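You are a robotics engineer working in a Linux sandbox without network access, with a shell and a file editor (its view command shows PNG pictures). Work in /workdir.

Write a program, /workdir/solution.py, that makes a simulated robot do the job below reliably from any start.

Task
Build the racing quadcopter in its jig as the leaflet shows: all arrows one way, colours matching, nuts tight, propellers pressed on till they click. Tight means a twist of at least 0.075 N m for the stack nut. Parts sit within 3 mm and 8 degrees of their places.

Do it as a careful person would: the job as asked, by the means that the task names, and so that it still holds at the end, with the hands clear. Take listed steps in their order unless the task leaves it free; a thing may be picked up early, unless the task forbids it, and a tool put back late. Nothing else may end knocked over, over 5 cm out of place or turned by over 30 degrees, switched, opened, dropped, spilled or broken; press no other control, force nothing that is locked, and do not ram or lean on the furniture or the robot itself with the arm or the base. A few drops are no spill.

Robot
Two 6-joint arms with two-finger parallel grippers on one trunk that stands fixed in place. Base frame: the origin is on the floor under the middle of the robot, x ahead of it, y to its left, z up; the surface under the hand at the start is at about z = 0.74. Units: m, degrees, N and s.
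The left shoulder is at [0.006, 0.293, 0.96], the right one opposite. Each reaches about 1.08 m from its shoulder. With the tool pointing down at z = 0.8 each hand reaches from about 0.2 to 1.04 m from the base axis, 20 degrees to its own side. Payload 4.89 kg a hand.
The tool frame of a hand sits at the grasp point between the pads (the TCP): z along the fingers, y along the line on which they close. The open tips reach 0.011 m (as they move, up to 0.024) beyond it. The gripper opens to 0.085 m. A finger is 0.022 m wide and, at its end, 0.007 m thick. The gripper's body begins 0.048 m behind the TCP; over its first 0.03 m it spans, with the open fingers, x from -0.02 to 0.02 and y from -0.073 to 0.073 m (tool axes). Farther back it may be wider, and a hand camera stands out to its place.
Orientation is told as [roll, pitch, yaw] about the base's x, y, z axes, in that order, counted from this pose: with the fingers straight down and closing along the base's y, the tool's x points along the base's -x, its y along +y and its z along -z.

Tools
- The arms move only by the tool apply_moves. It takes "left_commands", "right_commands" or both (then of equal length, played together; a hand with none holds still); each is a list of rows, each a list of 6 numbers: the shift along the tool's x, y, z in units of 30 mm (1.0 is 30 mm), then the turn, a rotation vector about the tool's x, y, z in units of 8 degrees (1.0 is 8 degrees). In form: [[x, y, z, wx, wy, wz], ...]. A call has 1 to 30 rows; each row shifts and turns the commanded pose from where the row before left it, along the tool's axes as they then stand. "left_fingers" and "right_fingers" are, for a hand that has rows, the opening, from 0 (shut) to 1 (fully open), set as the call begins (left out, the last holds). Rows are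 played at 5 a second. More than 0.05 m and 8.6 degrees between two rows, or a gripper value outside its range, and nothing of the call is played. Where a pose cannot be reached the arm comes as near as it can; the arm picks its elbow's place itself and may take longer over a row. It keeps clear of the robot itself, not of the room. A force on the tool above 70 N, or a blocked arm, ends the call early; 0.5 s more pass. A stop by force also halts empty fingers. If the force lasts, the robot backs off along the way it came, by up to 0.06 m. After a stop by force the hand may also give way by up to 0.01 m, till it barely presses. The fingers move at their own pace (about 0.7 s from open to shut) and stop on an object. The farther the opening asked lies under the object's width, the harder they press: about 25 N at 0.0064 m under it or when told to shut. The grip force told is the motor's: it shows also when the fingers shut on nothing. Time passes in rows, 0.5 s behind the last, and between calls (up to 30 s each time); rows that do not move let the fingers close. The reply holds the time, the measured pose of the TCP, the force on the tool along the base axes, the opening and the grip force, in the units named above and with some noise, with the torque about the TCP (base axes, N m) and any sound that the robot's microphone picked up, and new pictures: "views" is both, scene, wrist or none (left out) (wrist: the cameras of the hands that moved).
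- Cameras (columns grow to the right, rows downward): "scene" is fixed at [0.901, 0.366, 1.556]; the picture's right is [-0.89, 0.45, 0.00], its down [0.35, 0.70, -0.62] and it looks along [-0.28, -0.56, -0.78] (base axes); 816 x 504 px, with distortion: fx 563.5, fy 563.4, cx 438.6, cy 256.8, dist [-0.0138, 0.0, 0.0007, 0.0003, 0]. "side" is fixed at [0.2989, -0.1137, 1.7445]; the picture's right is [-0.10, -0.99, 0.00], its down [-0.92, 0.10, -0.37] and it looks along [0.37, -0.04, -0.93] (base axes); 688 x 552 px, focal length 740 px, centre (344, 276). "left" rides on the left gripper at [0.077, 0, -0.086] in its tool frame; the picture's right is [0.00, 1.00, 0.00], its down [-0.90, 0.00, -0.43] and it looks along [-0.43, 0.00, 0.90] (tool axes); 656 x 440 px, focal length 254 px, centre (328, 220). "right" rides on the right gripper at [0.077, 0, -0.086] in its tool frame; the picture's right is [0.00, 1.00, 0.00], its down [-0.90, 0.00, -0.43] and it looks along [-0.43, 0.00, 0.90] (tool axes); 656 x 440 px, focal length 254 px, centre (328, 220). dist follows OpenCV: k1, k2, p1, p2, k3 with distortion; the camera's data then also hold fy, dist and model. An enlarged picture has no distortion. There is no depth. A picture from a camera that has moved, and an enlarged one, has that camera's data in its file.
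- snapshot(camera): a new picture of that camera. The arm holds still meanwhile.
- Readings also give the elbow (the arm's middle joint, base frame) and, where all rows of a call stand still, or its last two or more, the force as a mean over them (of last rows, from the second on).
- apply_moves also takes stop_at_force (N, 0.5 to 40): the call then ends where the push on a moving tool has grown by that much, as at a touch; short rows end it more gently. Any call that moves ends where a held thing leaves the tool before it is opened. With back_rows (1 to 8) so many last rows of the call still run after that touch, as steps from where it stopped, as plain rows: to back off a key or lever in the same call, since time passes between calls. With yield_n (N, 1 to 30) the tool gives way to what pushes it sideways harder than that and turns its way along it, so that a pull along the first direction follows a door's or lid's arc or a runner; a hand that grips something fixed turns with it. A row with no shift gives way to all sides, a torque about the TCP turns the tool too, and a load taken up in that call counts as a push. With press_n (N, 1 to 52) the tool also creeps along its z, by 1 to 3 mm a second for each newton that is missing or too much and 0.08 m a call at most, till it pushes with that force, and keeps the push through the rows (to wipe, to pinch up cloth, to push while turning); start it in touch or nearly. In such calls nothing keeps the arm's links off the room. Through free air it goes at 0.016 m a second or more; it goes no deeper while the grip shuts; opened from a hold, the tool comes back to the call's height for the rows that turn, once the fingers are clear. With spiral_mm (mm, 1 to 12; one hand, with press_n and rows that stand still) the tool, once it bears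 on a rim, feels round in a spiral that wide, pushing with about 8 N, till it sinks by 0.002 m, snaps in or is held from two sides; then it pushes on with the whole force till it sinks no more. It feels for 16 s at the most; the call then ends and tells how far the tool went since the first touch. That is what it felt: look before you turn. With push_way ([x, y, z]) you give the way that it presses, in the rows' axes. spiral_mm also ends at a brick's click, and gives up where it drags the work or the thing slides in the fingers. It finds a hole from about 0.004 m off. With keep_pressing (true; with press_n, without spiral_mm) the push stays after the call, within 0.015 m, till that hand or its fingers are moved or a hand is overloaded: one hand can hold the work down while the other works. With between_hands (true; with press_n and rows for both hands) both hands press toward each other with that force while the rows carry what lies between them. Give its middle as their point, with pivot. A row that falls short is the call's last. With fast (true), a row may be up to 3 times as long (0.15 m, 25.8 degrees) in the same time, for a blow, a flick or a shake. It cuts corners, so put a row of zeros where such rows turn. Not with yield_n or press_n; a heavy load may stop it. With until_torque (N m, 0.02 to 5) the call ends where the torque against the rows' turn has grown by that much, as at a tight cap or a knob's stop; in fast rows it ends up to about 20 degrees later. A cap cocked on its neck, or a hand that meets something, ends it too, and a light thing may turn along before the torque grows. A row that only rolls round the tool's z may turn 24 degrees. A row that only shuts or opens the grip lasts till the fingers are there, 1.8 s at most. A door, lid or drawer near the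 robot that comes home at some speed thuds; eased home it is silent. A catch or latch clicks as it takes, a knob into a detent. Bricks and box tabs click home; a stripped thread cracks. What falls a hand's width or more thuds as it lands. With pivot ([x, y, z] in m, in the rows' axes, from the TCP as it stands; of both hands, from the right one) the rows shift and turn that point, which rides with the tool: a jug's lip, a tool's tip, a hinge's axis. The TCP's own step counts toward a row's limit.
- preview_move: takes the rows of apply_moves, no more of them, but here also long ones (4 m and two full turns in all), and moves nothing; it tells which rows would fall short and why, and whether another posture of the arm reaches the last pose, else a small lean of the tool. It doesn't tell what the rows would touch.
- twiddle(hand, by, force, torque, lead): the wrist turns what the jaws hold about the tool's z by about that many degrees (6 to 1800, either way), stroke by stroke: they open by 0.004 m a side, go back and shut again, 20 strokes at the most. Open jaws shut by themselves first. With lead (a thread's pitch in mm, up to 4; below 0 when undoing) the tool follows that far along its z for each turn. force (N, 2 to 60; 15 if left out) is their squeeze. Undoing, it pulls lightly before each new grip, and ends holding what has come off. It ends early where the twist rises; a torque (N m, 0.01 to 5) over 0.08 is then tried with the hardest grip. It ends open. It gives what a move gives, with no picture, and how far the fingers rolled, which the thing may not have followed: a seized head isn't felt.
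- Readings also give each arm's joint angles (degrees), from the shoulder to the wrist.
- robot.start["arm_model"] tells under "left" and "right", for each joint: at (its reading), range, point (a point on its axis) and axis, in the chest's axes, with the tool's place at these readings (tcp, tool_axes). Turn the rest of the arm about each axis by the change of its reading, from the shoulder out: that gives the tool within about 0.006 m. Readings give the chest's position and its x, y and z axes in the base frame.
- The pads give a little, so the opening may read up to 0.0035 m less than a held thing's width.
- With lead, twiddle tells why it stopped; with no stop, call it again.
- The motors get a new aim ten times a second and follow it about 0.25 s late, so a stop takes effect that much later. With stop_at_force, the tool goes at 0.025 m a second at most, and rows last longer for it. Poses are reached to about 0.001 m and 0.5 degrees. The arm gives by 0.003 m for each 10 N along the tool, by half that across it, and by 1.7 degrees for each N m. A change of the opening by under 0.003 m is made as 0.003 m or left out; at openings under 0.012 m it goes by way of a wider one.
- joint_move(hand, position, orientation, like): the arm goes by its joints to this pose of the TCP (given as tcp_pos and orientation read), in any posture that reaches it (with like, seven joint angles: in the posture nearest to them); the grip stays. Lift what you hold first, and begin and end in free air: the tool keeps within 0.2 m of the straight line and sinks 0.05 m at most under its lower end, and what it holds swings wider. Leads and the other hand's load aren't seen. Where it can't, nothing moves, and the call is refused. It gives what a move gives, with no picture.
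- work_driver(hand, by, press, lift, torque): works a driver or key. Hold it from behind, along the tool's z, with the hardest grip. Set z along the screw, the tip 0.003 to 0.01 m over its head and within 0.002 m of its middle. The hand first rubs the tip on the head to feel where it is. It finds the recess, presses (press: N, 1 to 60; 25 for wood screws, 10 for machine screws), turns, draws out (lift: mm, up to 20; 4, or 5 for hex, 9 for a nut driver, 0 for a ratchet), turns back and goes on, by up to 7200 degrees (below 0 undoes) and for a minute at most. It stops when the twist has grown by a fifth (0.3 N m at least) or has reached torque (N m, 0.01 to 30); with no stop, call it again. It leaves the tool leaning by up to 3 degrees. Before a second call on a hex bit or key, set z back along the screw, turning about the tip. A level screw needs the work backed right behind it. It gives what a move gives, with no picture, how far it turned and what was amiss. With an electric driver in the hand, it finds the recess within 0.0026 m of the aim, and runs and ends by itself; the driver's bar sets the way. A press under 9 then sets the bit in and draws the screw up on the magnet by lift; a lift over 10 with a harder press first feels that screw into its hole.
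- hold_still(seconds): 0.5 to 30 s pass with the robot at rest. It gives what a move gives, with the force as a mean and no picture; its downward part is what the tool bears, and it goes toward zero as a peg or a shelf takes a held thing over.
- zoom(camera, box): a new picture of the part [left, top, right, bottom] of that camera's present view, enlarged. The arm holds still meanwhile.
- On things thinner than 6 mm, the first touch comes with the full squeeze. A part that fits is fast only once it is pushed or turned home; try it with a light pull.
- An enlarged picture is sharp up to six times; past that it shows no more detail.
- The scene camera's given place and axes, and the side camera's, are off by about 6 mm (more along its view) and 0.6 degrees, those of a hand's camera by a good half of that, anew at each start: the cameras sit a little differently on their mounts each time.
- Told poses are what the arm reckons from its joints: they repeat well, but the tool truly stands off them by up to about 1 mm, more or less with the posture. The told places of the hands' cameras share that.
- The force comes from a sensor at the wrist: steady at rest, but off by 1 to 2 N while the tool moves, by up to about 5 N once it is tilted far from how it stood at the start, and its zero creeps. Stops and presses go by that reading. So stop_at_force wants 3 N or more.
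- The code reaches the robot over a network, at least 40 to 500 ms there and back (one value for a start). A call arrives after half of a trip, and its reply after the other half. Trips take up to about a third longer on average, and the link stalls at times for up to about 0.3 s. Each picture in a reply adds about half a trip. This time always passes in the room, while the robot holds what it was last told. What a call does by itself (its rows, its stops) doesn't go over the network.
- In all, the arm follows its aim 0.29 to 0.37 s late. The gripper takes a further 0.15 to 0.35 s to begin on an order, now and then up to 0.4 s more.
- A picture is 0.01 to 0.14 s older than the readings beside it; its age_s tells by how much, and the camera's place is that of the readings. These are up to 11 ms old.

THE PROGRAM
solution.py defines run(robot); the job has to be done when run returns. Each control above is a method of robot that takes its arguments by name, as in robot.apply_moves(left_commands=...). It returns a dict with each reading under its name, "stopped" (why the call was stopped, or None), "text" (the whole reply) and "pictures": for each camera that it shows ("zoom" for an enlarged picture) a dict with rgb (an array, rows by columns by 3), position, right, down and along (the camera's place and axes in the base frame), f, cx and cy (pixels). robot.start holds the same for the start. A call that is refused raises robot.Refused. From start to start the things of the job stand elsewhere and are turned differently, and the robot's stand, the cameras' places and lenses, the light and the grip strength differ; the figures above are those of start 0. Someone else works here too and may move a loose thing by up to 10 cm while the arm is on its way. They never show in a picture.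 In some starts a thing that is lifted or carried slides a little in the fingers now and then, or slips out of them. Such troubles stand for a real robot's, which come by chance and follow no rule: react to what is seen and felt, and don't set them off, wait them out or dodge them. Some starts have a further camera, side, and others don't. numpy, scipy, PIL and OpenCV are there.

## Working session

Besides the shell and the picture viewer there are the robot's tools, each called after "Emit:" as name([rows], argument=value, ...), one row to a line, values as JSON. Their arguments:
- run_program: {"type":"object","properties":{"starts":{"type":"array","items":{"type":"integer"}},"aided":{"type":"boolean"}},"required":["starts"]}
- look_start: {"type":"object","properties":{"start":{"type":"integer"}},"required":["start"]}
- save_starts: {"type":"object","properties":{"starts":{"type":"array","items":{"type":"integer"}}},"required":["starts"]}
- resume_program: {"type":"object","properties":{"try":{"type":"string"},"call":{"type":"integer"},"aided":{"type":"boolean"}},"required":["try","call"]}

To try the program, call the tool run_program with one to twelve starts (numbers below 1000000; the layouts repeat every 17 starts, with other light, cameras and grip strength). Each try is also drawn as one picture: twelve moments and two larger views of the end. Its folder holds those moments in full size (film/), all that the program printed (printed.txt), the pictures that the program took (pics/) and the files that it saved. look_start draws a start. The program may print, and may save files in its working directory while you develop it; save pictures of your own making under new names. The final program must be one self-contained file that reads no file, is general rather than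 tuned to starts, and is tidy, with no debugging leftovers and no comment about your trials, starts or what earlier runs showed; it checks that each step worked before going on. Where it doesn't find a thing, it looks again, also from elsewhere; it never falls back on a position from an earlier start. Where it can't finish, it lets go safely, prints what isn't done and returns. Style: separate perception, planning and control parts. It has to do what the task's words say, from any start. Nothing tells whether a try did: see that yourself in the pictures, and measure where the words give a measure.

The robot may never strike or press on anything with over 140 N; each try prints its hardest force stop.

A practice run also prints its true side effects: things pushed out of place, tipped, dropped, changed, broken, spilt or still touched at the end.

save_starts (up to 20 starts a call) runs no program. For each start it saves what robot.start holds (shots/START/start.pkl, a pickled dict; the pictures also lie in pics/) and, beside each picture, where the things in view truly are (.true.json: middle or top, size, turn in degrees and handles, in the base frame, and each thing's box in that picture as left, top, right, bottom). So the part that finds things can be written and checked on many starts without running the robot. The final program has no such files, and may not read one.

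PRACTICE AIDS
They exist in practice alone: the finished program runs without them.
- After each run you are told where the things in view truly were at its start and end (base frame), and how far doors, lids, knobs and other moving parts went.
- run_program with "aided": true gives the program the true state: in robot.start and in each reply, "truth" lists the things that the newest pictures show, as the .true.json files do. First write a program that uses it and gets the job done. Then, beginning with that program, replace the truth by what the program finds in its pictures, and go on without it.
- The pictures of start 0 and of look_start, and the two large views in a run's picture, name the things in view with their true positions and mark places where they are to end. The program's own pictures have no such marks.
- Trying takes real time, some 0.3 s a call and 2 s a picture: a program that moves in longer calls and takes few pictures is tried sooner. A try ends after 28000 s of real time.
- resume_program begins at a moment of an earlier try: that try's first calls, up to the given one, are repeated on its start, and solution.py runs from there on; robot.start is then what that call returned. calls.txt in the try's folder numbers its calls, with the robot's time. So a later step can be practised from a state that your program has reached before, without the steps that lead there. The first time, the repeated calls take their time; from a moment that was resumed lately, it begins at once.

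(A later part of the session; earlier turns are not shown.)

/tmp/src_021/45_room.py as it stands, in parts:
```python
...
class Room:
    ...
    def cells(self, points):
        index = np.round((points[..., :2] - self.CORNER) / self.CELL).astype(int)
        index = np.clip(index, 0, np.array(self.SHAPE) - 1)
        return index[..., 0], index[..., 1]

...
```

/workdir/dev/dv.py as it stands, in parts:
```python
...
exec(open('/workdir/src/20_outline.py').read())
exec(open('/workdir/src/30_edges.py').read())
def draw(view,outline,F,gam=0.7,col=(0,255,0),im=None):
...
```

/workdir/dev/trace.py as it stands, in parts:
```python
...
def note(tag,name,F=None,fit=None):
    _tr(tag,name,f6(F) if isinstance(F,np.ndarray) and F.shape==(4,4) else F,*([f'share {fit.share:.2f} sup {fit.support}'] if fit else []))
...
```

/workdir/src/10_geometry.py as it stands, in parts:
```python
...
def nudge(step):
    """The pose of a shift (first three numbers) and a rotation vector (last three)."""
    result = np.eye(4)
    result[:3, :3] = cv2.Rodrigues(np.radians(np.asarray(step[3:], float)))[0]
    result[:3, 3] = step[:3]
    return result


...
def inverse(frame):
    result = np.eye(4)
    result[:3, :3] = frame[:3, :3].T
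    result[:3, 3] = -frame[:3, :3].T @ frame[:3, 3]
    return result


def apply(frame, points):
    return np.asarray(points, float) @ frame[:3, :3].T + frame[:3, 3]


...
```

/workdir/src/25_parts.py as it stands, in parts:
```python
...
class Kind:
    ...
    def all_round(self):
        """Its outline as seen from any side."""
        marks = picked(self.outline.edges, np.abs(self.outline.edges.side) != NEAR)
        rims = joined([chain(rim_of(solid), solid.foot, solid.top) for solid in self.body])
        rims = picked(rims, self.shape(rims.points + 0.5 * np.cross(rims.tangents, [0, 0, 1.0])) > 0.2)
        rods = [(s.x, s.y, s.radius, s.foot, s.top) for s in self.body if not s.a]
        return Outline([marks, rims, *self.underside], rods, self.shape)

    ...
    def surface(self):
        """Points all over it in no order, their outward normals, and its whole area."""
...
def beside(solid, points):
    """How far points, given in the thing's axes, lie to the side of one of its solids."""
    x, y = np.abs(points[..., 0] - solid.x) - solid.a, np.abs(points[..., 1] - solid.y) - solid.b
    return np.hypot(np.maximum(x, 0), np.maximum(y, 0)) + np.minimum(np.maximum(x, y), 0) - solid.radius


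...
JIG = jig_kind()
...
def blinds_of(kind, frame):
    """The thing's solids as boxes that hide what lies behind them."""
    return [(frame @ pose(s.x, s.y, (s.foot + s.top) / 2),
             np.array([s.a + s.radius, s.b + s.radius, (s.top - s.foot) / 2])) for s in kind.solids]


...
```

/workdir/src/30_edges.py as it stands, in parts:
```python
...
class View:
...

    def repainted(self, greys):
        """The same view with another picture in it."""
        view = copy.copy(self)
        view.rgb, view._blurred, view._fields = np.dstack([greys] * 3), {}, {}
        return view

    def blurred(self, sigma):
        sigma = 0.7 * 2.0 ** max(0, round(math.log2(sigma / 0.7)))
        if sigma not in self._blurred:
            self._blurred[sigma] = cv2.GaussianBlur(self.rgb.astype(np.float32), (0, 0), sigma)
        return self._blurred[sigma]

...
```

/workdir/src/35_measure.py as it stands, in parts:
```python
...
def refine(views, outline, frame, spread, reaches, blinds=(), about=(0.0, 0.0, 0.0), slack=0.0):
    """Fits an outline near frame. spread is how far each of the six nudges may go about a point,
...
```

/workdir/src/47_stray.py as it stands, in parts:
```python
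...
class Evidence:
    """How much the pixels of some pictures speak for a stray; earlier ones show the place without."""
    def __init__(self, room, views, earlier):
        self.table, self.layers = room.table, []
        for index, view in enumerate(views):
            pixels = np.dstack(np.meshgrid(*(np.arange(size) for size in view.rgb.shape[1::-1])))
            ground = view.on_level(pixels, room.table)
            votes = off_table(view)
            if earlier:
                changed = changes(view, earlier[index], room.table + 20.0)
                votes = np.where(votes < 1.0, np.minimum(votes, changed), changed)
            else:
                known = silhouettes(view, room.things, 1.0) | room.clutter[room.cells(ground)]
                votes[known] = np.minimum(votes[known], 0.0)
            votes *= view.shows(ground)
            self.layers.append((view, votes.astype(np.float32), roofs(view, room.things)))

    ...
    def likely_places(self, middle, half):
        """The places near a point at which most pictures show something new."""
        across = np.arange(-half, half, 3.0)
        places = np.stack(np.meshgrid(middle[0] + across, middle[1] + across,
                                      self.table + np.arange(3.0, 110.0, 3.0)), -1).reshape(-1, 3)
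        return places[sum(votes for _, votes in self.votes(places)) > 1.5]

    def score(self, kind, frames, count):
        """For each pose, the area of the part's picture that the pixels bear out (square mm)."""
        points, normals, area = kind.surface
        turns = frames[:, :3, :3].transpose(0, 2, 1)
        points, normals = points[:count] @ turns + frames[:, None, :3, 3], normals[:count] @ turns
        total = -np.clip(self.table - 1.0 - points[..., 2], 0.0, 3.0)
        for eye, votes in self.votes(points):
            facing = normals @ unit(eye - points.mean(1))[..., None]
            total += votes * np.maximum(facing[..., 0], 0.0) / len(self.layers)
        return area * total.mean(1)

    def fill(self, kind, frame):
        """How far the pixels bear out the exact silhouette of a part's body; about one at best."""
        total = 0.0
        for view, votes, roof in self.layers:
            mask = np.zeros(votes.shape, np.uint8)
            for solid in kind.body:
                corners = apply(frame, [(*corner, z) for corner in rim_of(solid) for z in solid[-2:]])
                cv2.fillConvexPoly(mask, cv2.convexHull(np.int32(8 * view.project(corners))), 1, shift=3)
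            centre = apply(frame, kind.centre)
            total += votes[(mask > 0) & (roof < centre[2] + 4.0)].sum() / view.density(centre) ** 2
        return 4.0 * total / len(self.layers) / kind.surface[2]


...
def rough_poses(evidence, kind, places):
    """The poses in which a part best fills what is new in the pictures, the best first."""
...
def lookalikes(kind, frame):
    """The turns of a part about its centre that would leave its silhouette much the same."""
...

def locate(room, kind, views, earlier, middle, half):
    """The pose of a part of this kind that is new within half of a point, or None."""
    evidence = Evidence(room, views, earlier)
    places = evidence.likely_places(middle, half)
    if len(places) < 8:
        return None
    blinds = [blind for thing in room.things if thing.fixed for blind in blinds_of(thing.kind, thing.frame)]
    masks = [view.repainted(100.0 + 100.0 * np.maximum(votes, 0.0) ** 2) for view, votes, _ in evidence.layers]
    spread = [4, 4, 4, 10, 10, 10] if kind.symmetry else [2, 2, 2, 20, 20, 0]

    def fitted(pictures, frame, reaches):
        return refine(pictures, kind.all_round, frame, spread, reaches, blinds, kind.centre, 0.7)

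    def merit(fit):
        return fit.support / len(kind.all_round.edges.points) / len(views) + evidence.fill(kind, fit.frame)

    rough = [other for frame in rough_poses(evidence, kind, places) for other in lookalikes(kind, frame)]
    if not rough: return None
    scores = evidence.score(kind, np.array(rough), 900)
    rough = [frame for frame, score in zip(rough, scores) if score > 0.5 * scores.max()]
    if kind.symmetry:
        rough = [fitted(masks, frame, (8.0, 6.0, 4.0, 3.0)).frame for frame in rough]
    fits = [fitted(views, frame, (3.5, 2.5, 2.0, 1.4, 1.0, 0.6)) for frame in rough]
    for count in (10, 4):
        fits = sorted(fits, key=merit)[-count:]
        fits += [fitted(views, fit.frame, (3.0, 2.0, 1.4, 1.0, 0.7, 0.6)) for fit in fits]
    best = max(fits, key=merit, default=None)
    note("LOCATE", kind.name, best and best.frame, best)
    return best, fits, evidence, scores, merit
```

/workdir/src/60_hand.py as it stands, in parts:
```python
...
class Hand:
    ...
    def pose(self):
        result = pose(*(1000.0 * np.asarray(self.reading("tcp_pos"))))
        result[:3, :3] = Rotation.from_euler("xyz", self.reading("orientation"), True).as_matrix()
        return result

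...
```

```bash
cd /workdir; python3 - <<'E'
p='src/47_stray.py'; s=open(p).read()
s=s.replace('''        self.table, self.layers = room.table, []
''','''        self.room, self.layers = room, []
        self.floor = np.full(room.SHAPE, room.table)
        for jig in (thing for thing in room.things if thing.kind is JIG):
            local = apply(inverse(jig.frame), np.dstack([room.places, self.floor]))
            self.floor += np.max([solid.top * (beside(solid, local) < -3.0) for solid in JIG.solids], axis=0)
''')
s=s.replace("self.table + np.arange(3.0, 110.0, 3.0)","self.room.table + np.arange(3.0, 110.0, 3.0)")
s=s.replace("total = -np.clip(self.table - 1.0 - points[..., 2], 0.0, 3.0)","total = -self.sunk(points)")
s=s.replace('''    def score(self''','''    def sunk(self, points):
        """How far points lie within the table or the jig, up to 3 mm."""
        return np.clip(self.floor[self.room.cells(points)] - 1.5 - points[..., 2], 0.0, 3.0)

    def score(self''')
s=s.replace('''        return 4.0 * total / len(self.layers) / kind.surface[2]''','''        return 4.0 * (total / len(self.layers) / kind.surface[2] - self.sunk(apply(frame, kind.surface[0])).mean())''')
a=s.index("def locate(")
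s=s[:a]+'''def locate(room, kind, views, earlier, middle, half):
    """The fit of a part of this kind that is new within half of a point, or None."""
    evidence = Evidence(room, views, earlier)
    places = evidence.likely_places(middle, half)
    if len(places) < 8:
        return None
    blinds = [blind for thing in room.things if thing.fixed for blind in blinds_of(thing.kind, thing.frame)]
    spread = np.array([3, 3, 3, 8, 8, 8] if kind.symmetry else [1.5, 1.5, 1.5, 20, 20, 0])

    def judged(frame):
        fit = refine(views, kind.all_round, frame, spread, (4.0, 2.8, 2.0, 1.4, 1.0, 0.7, 0.6), blinds,
                     kind.centre, 0.7)
        return fit.support / len(kind.all_round.edges.points) / len(views) + evidence.fill(kind, fit.frame), fit

    chance, about, ranked = np.random.default_rng(0), pose(*kind.centre), []
    starts = [other for frame in rough_poses(evidence, kind, places) for other in lookalikes(kind, frame)]
    for attempt in range(5 if starts else 0):
        scores = evidence.score(kind, np.array(starts), 600)
        ranked += [judged(starts[index]) for index in np.argsort(-scores)[:24 if kind.symmetry else 40]]
        ranked.sort(key=lambda entry: -entry[0])
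        if attempt and ranked[0][1].share > 0.86:
            break
        starts = lookalikes(kind, ranked[0][1].frame) + [
            fit.frame @ about @ nudge(chance.normal(0.0, 0.8 * spread)) @ inverse(about)
            for _, fit in ranked[:4] for _ in range(3)]
    if not ranked: return None
    best = ranked[0][1]
    note("LOCATE", kind.name, best and best.frame, best)
    mer = {id(f): m for m, f in ranked}
    return best, [f for _, f in ranked], evidence, scores, lambda f: mer[id(f)]
'''
open(p,'w').write(s)
p='src/30_edges.py'; s=open(p).read()
a=s.index("    def repainted"); b=s.index("    def blurred"); s=s[:a]+s[b:]; open(p,'w').write(s)
E
python3 dev/t_stray.py 022_start14,022_start15,022_start1 > /tmp/o1 & python3 dev/t_stray.py 022_start3 > /tmp/o2; wait; cat /tmp/o1 /tmp/o2 | grep -v none
```

```text
14 0 stack nut [ 483. -172.  747.] tilt 90 share 0.88 sup 220 mer 1.40 ras 1.03 next [(1.08, 170), (1.05, 140)] fill 0.93 6.5s
14 1 spacer sleeve [ 595. -443.  748.] tilt 90 share 0.99 sup 191 mer 1.25 ras 0.76 next [(1.24, 90), (1.23, 91)] fill 0.78 4.9s
14 2 speed controller [557.  24. 768.] tilt 90 share 0.92 sup 660 mer 0.71 ras 0.29 next [(0.61, 90), (0.61, 90)] fill 0.22 6.5s
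14 3 top plate [555.   3. 749.] tilt 180 share 0.97 sup 1133 mer 1.99 ras 1.42 next [(1.99, 180), (1.99, 180)] fill 1.40 8.4s
14 4 flight controller [ 712. -391.  750.] tilt 180 share 1.00 sup 569 mer 2.07 ras 1.70 next [(2.07, 180), (2.07, 180)] fill 1.56 7.2s
14 5 stack nut [699. 187. 749.] tilt 92 share 0.89 sup 189 mer 1.34 ras 1.02 next [(1.06, 163), (1.05, 143)] fill 0.94 5.9s
14 6 stack nut [693. 187. 748.] tilt 179 share 0.97 sup 361 mer 1.73 ras 1.12 next [(1.22, 15), (1.21, 8)] fill 1.05 6.1s
14 7 blue propeller [ 647. -366.  747.] tilt 180 share 0.99 sup 729 mer 1.09 ras 0.34 next [(0.95, 0), (0.95, 0)] fill 1.41 4.9s
14 8 stack nut [ 521. -350.  748.] tilt 180 share 0.95 sup 344 mer 1.72 ras 1.14 next [(1.17, 4), (1.15, 9)] fill 1.07 5.8s
15 0 stack nut [522. -46. 748.] tilt 89 share 0.92 sup 282 mer 1.56 ras 1.08 next [(1.14, 18), (1.1, 18)] fill 0.98 5.9s
15 1 spacer sleeve [456. -17. 746.] tilt 90 share 0.98 sup 219 mer 1.42 ras 0.85 next [(1.4, 90), (1.38, 90)] fill 0.82 5.5s
1 0 red motor arm [ 841. -247.  755.] tilt 147 share 0.90 sup 396 mer 0.87 ras 0.63 next [(0.83, 162), (0.82, 166)] fill 0.54 16.2s
1 1 blue motor arm [ 584. -185.  755.] tilt 14 share 0.92 sup 444 mer 0.87 ras 0.61 next [(0.44, 11), (0.42, 162)] fill 0.49 8.3s
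1 2 spacer sleeve [ 730. -256.  755.] tilt 174 share 0.95 sup 216 mer 1.42 ras 0.85 next [(1.4, 5), (1.39, 6)] fill 0.75 6.2s
1 3 spacer sleeve [ 766. -233.  755.] tilt 174 share 0.94 sup 216 mer 1.33 ras 0.76 next [(1.3, 2), (1.3, 3)] fill 0.69 6.0s
1 5 spacer sleeve [ 793. -233.  756.] tilt 88 share 0.97 sup 204 mer 1.38 ras 0.85 next [(1.37, 93), (1.37, 92)] fill 0.82 7.1s
1 6 flight controller [ 713. -179.  815.] tilt 0 share 0.87 sup 554 mer 1.82 ras 1.46 next [(1.77, 180), (1.76, 180)] fill 1.32 8.0s
1 7 top plate [ 782. -196.  764.] tilt 164 share 0.88 sup 809 mer 1.45 ras 1.04 next [(1.44, 165), (1.44, 165)] fill 1.02 10.2s
1 8 stack nut [ 741. -204.  823.] tilt 5 share 0.91 sup 222 mer 1.59 ras 1.21 next [(1.42, 96), (1.36, 96)] fill 1.07 8.8s
1 9 stack nut [ 718. -153.  822.] tilt 6 share 0.88 sup 198 mer 1.54 ras 1.20 next [(1.48, 9), (1.43, 12)] fill 1.02 12.4s
3 2 spacer sleeve [ 599. -145.  756.] tilt 177 share 0.96 sup 229 mer 1.33 ras 0.73 next [(1.29, 2), (1.28, 1)] fill 0.60 7.1s
3 3 spacer sleeve [ 661. -167.  777.] tilt 179 share 0.98 sup 247 mer 1.38 ras 0.73 next [(1.37, 1), (1.36, 1)] fill 0.64 7.1s
3 4 flight controller [ 669. -161.  792.] tilt 129 share 0.87 sup 365 mer 1.17 ras 0.93 next [(1.16, 129), (1.15, 129)] fill 0.88 8.5s
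3 5 top plate [ 734. -212.  757.] tilt 180 share 0.98 sup 1111 mer 1.83 ras 1.27 next [(1.83, 180), (1.83, 180)] fill 1.26 12.0s
3 6 stack nut [ 745. -209.  759.] tilt 4 share 1.00 sup 284 mer 1.63 ras 1.15 next [(1.4, 11), (1.19, 95)] fill 1.04 8.2s
3 7 stack nut [ 618. -111.  777.] tilt 2 share 0.94 sup 234 mer 1.64 ras 1.24 next [(1.24, 97), (1.22, 96)] fill 1.01 7.8s
3 8 stack nut [ 610. -323.  748.] tilt 92 share 0.92 sup 231 mer 1.56 ras 1.16 next [(1.33, 96), (1.3, 151)] fill 0.92 8.1s
3 9 red propeller [ 722. -246.  775.] tilt 11 share 0.98 sup 553 mer 0.90 ras 0.33 next [(0.68, 169), (0.68, 169)] fill 1.23 7.7s
3 11 blue propeller [ 720. -103.  760.] tilt 145 share 0.99 sup 708 mer 1.07 ras 0.34 next [(0.92, 35), (0.92, 35)] fill 1.25 6.6s
```

```bash
cd /workdir; python3 - <<'E'
import glob,re
for f in sorted(glob.glob('runs/02[12]*/trace.txt')):
    L=open(f).read().splitlines()
    for i,l in enumerate(L):
        m=re.match(r'(HELD|TARGET|SEAT|DEPTH) (.*?) \[(.*?)\]( share ([\d.]+))?',l)
        if m:
            v=[float(x) for x in m[3].split(',')]; sh=float(m[5] or 1)
            big=(max(map(abs,v[:3]))>1.3 or max(map(abs,v[3:]))>1.3) and not (m[1]=='DEPTH' and ('nut' in m[2] or 'prop' in m[2]))
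            if (big or sh<0.75) and '022_start11' not in f: print(f[5:16],m[1],m[2],v,sh)
E
```

```text
021_start11 HELD red motor arm [-0.26, -0.64, -0.0, 0.3, 0.0, 0.0] 0.72
021_start11 TARGET bottom plate [-0.5, -0.27, -0.0, -0.06, 0.0, 0.0] 0.67
021_start11 TARGET bottom plate [0.09, 0.47, -0.28, 0.58, 0.0, 0.0] 0.66
021_start11 TARGET bottom plate [-0.41, 0.29, 0.23, -0.76, 0.0, 0.0] 0.72
021_start11 SEAT spacer sleeve [0.39, 0.09, -1.44, 0.0, 0.0, 0.0] 0.58
021_start11 TARGET bottom plate [-0.42, 0.03, -0.33, 0.0, 0.0, 0.0] 0.72
021_start11 HELD top plate [0.03, -0.02, -4.96, 0.04, -0.05, 0.23] 1.0
021_start11 SEAT stack nut [0.05, -0.14, -1.49, 0.0, 0.0, 0.0] 0.89
021_start2/ SEAT blue motor arm [0.0, 0.0, 0.0, 0.0, 0.0, 0.0] 0.0
021_start2/ HELD red motor arm [0.22, -0.49, 0.02, 0.08, 0.0, -0.0] 0.7
021_start2/ HELD red motor arm [-0.08, 1.45, 0.01, -0.56, 0.0, 0.0] 0.99
021_start2/ TARGET bottom plate [-0.36, 0.09, -0.0, -0.03, 0.0, 0.0] 0.68
021_start2/ TARGET bottom plate [0.68, -0.23, 0.13, -0.18, 0.0, 0.0] 0.74
021_start2/ TARGET bottom plate [0.27, 0.3, -0.05, -0.47, 0.0, 0.0] 0.73
021_start2/ SEAT spacer sleeve [-0.42, -0.32, -0.14, 0.0, 0.0, 0.0] 0.71
021_start2/ SEAT spacer sleeve [-0.31, -0.07, 0.96, 0.0, 0.0, 0.0] 0.71
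021_start2/ TARGET bottom plate [0.19, 0.36, 0.13, 0.14, 0.0, 0.0] 0.56
021_start2/ DEPTH top plate [-0.26, 0.29, -1.44, -0.41, -0.19, -0.05] 1.0
021_start2/ TARGET bottom plate [0.84, 0.14, -0.01, 0.62, 0.0, 0.0] 0.64
021_start2/ TARGET red motor arm [1.42, -0.87, 0.2, 0.76, 0.0, 0.0] 0.84
021_start2/ TARGET blue motor arm [0.59, -0.16, 0.05, -0.52, 0.0, 0.0] 0.45
021_start2/ TARGET blue motor arm [2.08, 0.13, 0.17, 0.44, 0.0, 0.0] 0.87
021_start2/ TARGET blue motor arm [-0.44, 0.44, 0.03, 0.25, 0.0, 0.0] 0.5
021_start2/ TARGET blue motor arm [-0.34, 0.09, 0.05, 0.29, 0.0, 0.0] 0.57
021_start2/ TARGET blue motor arm [-0.5, -0.26, 0.01, -0.26, 0.0, 0.0] 0.61
021_start2/ TARGET blue motor arm [-0.49, -0.25, 0.07, -0.32, 0.0, 0.0] 0.68
021_start3/ TARGET bottom plate [0.51, 1.33, -0.03, 0.17, 0.0, 0.0] 0.94
021_start3/ HELD red motor arm [0.08, -0.41, -0.01, 0.13, -0.0, -0.0] 0.74
021_start3/ TARGET bottom plate [0.48, 1.37, 0.06, 0.36, 0.0, 0.0] 0.88
021_start3/ TARGET bottom plate [0.26, 0.58, 0.01, 0.17, 0.0, 0.0] 0.67
021_start3/ TARGET bottom plate [0.34, -0.06, 0.08, 0.11, 0.0, 0.0] 0.65
021_start3/ SEAT spacer sleeve [-0.25, 0.08, -2.2, 0.0, 0.0, 0.0] 0.82
021_start3/ TARGET bottom plate [-0.21, -0.14, -0.05, -0.15, 0.0, 0.0] 0.72
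021_start3/ TARGET bottom plate [0.14, 0.09, -0.24, -0.02, 0.0, 0.0] 0.65
021_start3/ TARGET bottom plate [0.15, -0.26, -0.02, 0.03, 0.0, 0.0] 0.74
021_start3/ SEAT stack nut [0.3, -0.08, -1.52, 0.0, 0.0, 0.0] 0.88
021_start3/ TARGET blue motor arm [1.49, -0.33, 0.08, 0.68, 0.0, 0.0] 0.81
021_start7/ HELD blue motor arm [1.2, -3.0, -6.42, 1.48, -0.22, -2.83] 0.92
021_start7/ SEAT speed controller [0.11, 0.15, 0.79, 1.04, 0.02, 0.1] 0.17
022_start13 SEAT bottom plate [-1.0, 0.81, 0.44, -0.11, -0.67, 0.04] 0.1
022_start3/ HELD red motor arm [0.42, -0.07, -0.01, -0.15, 0.0, -0.0] 0.72
```

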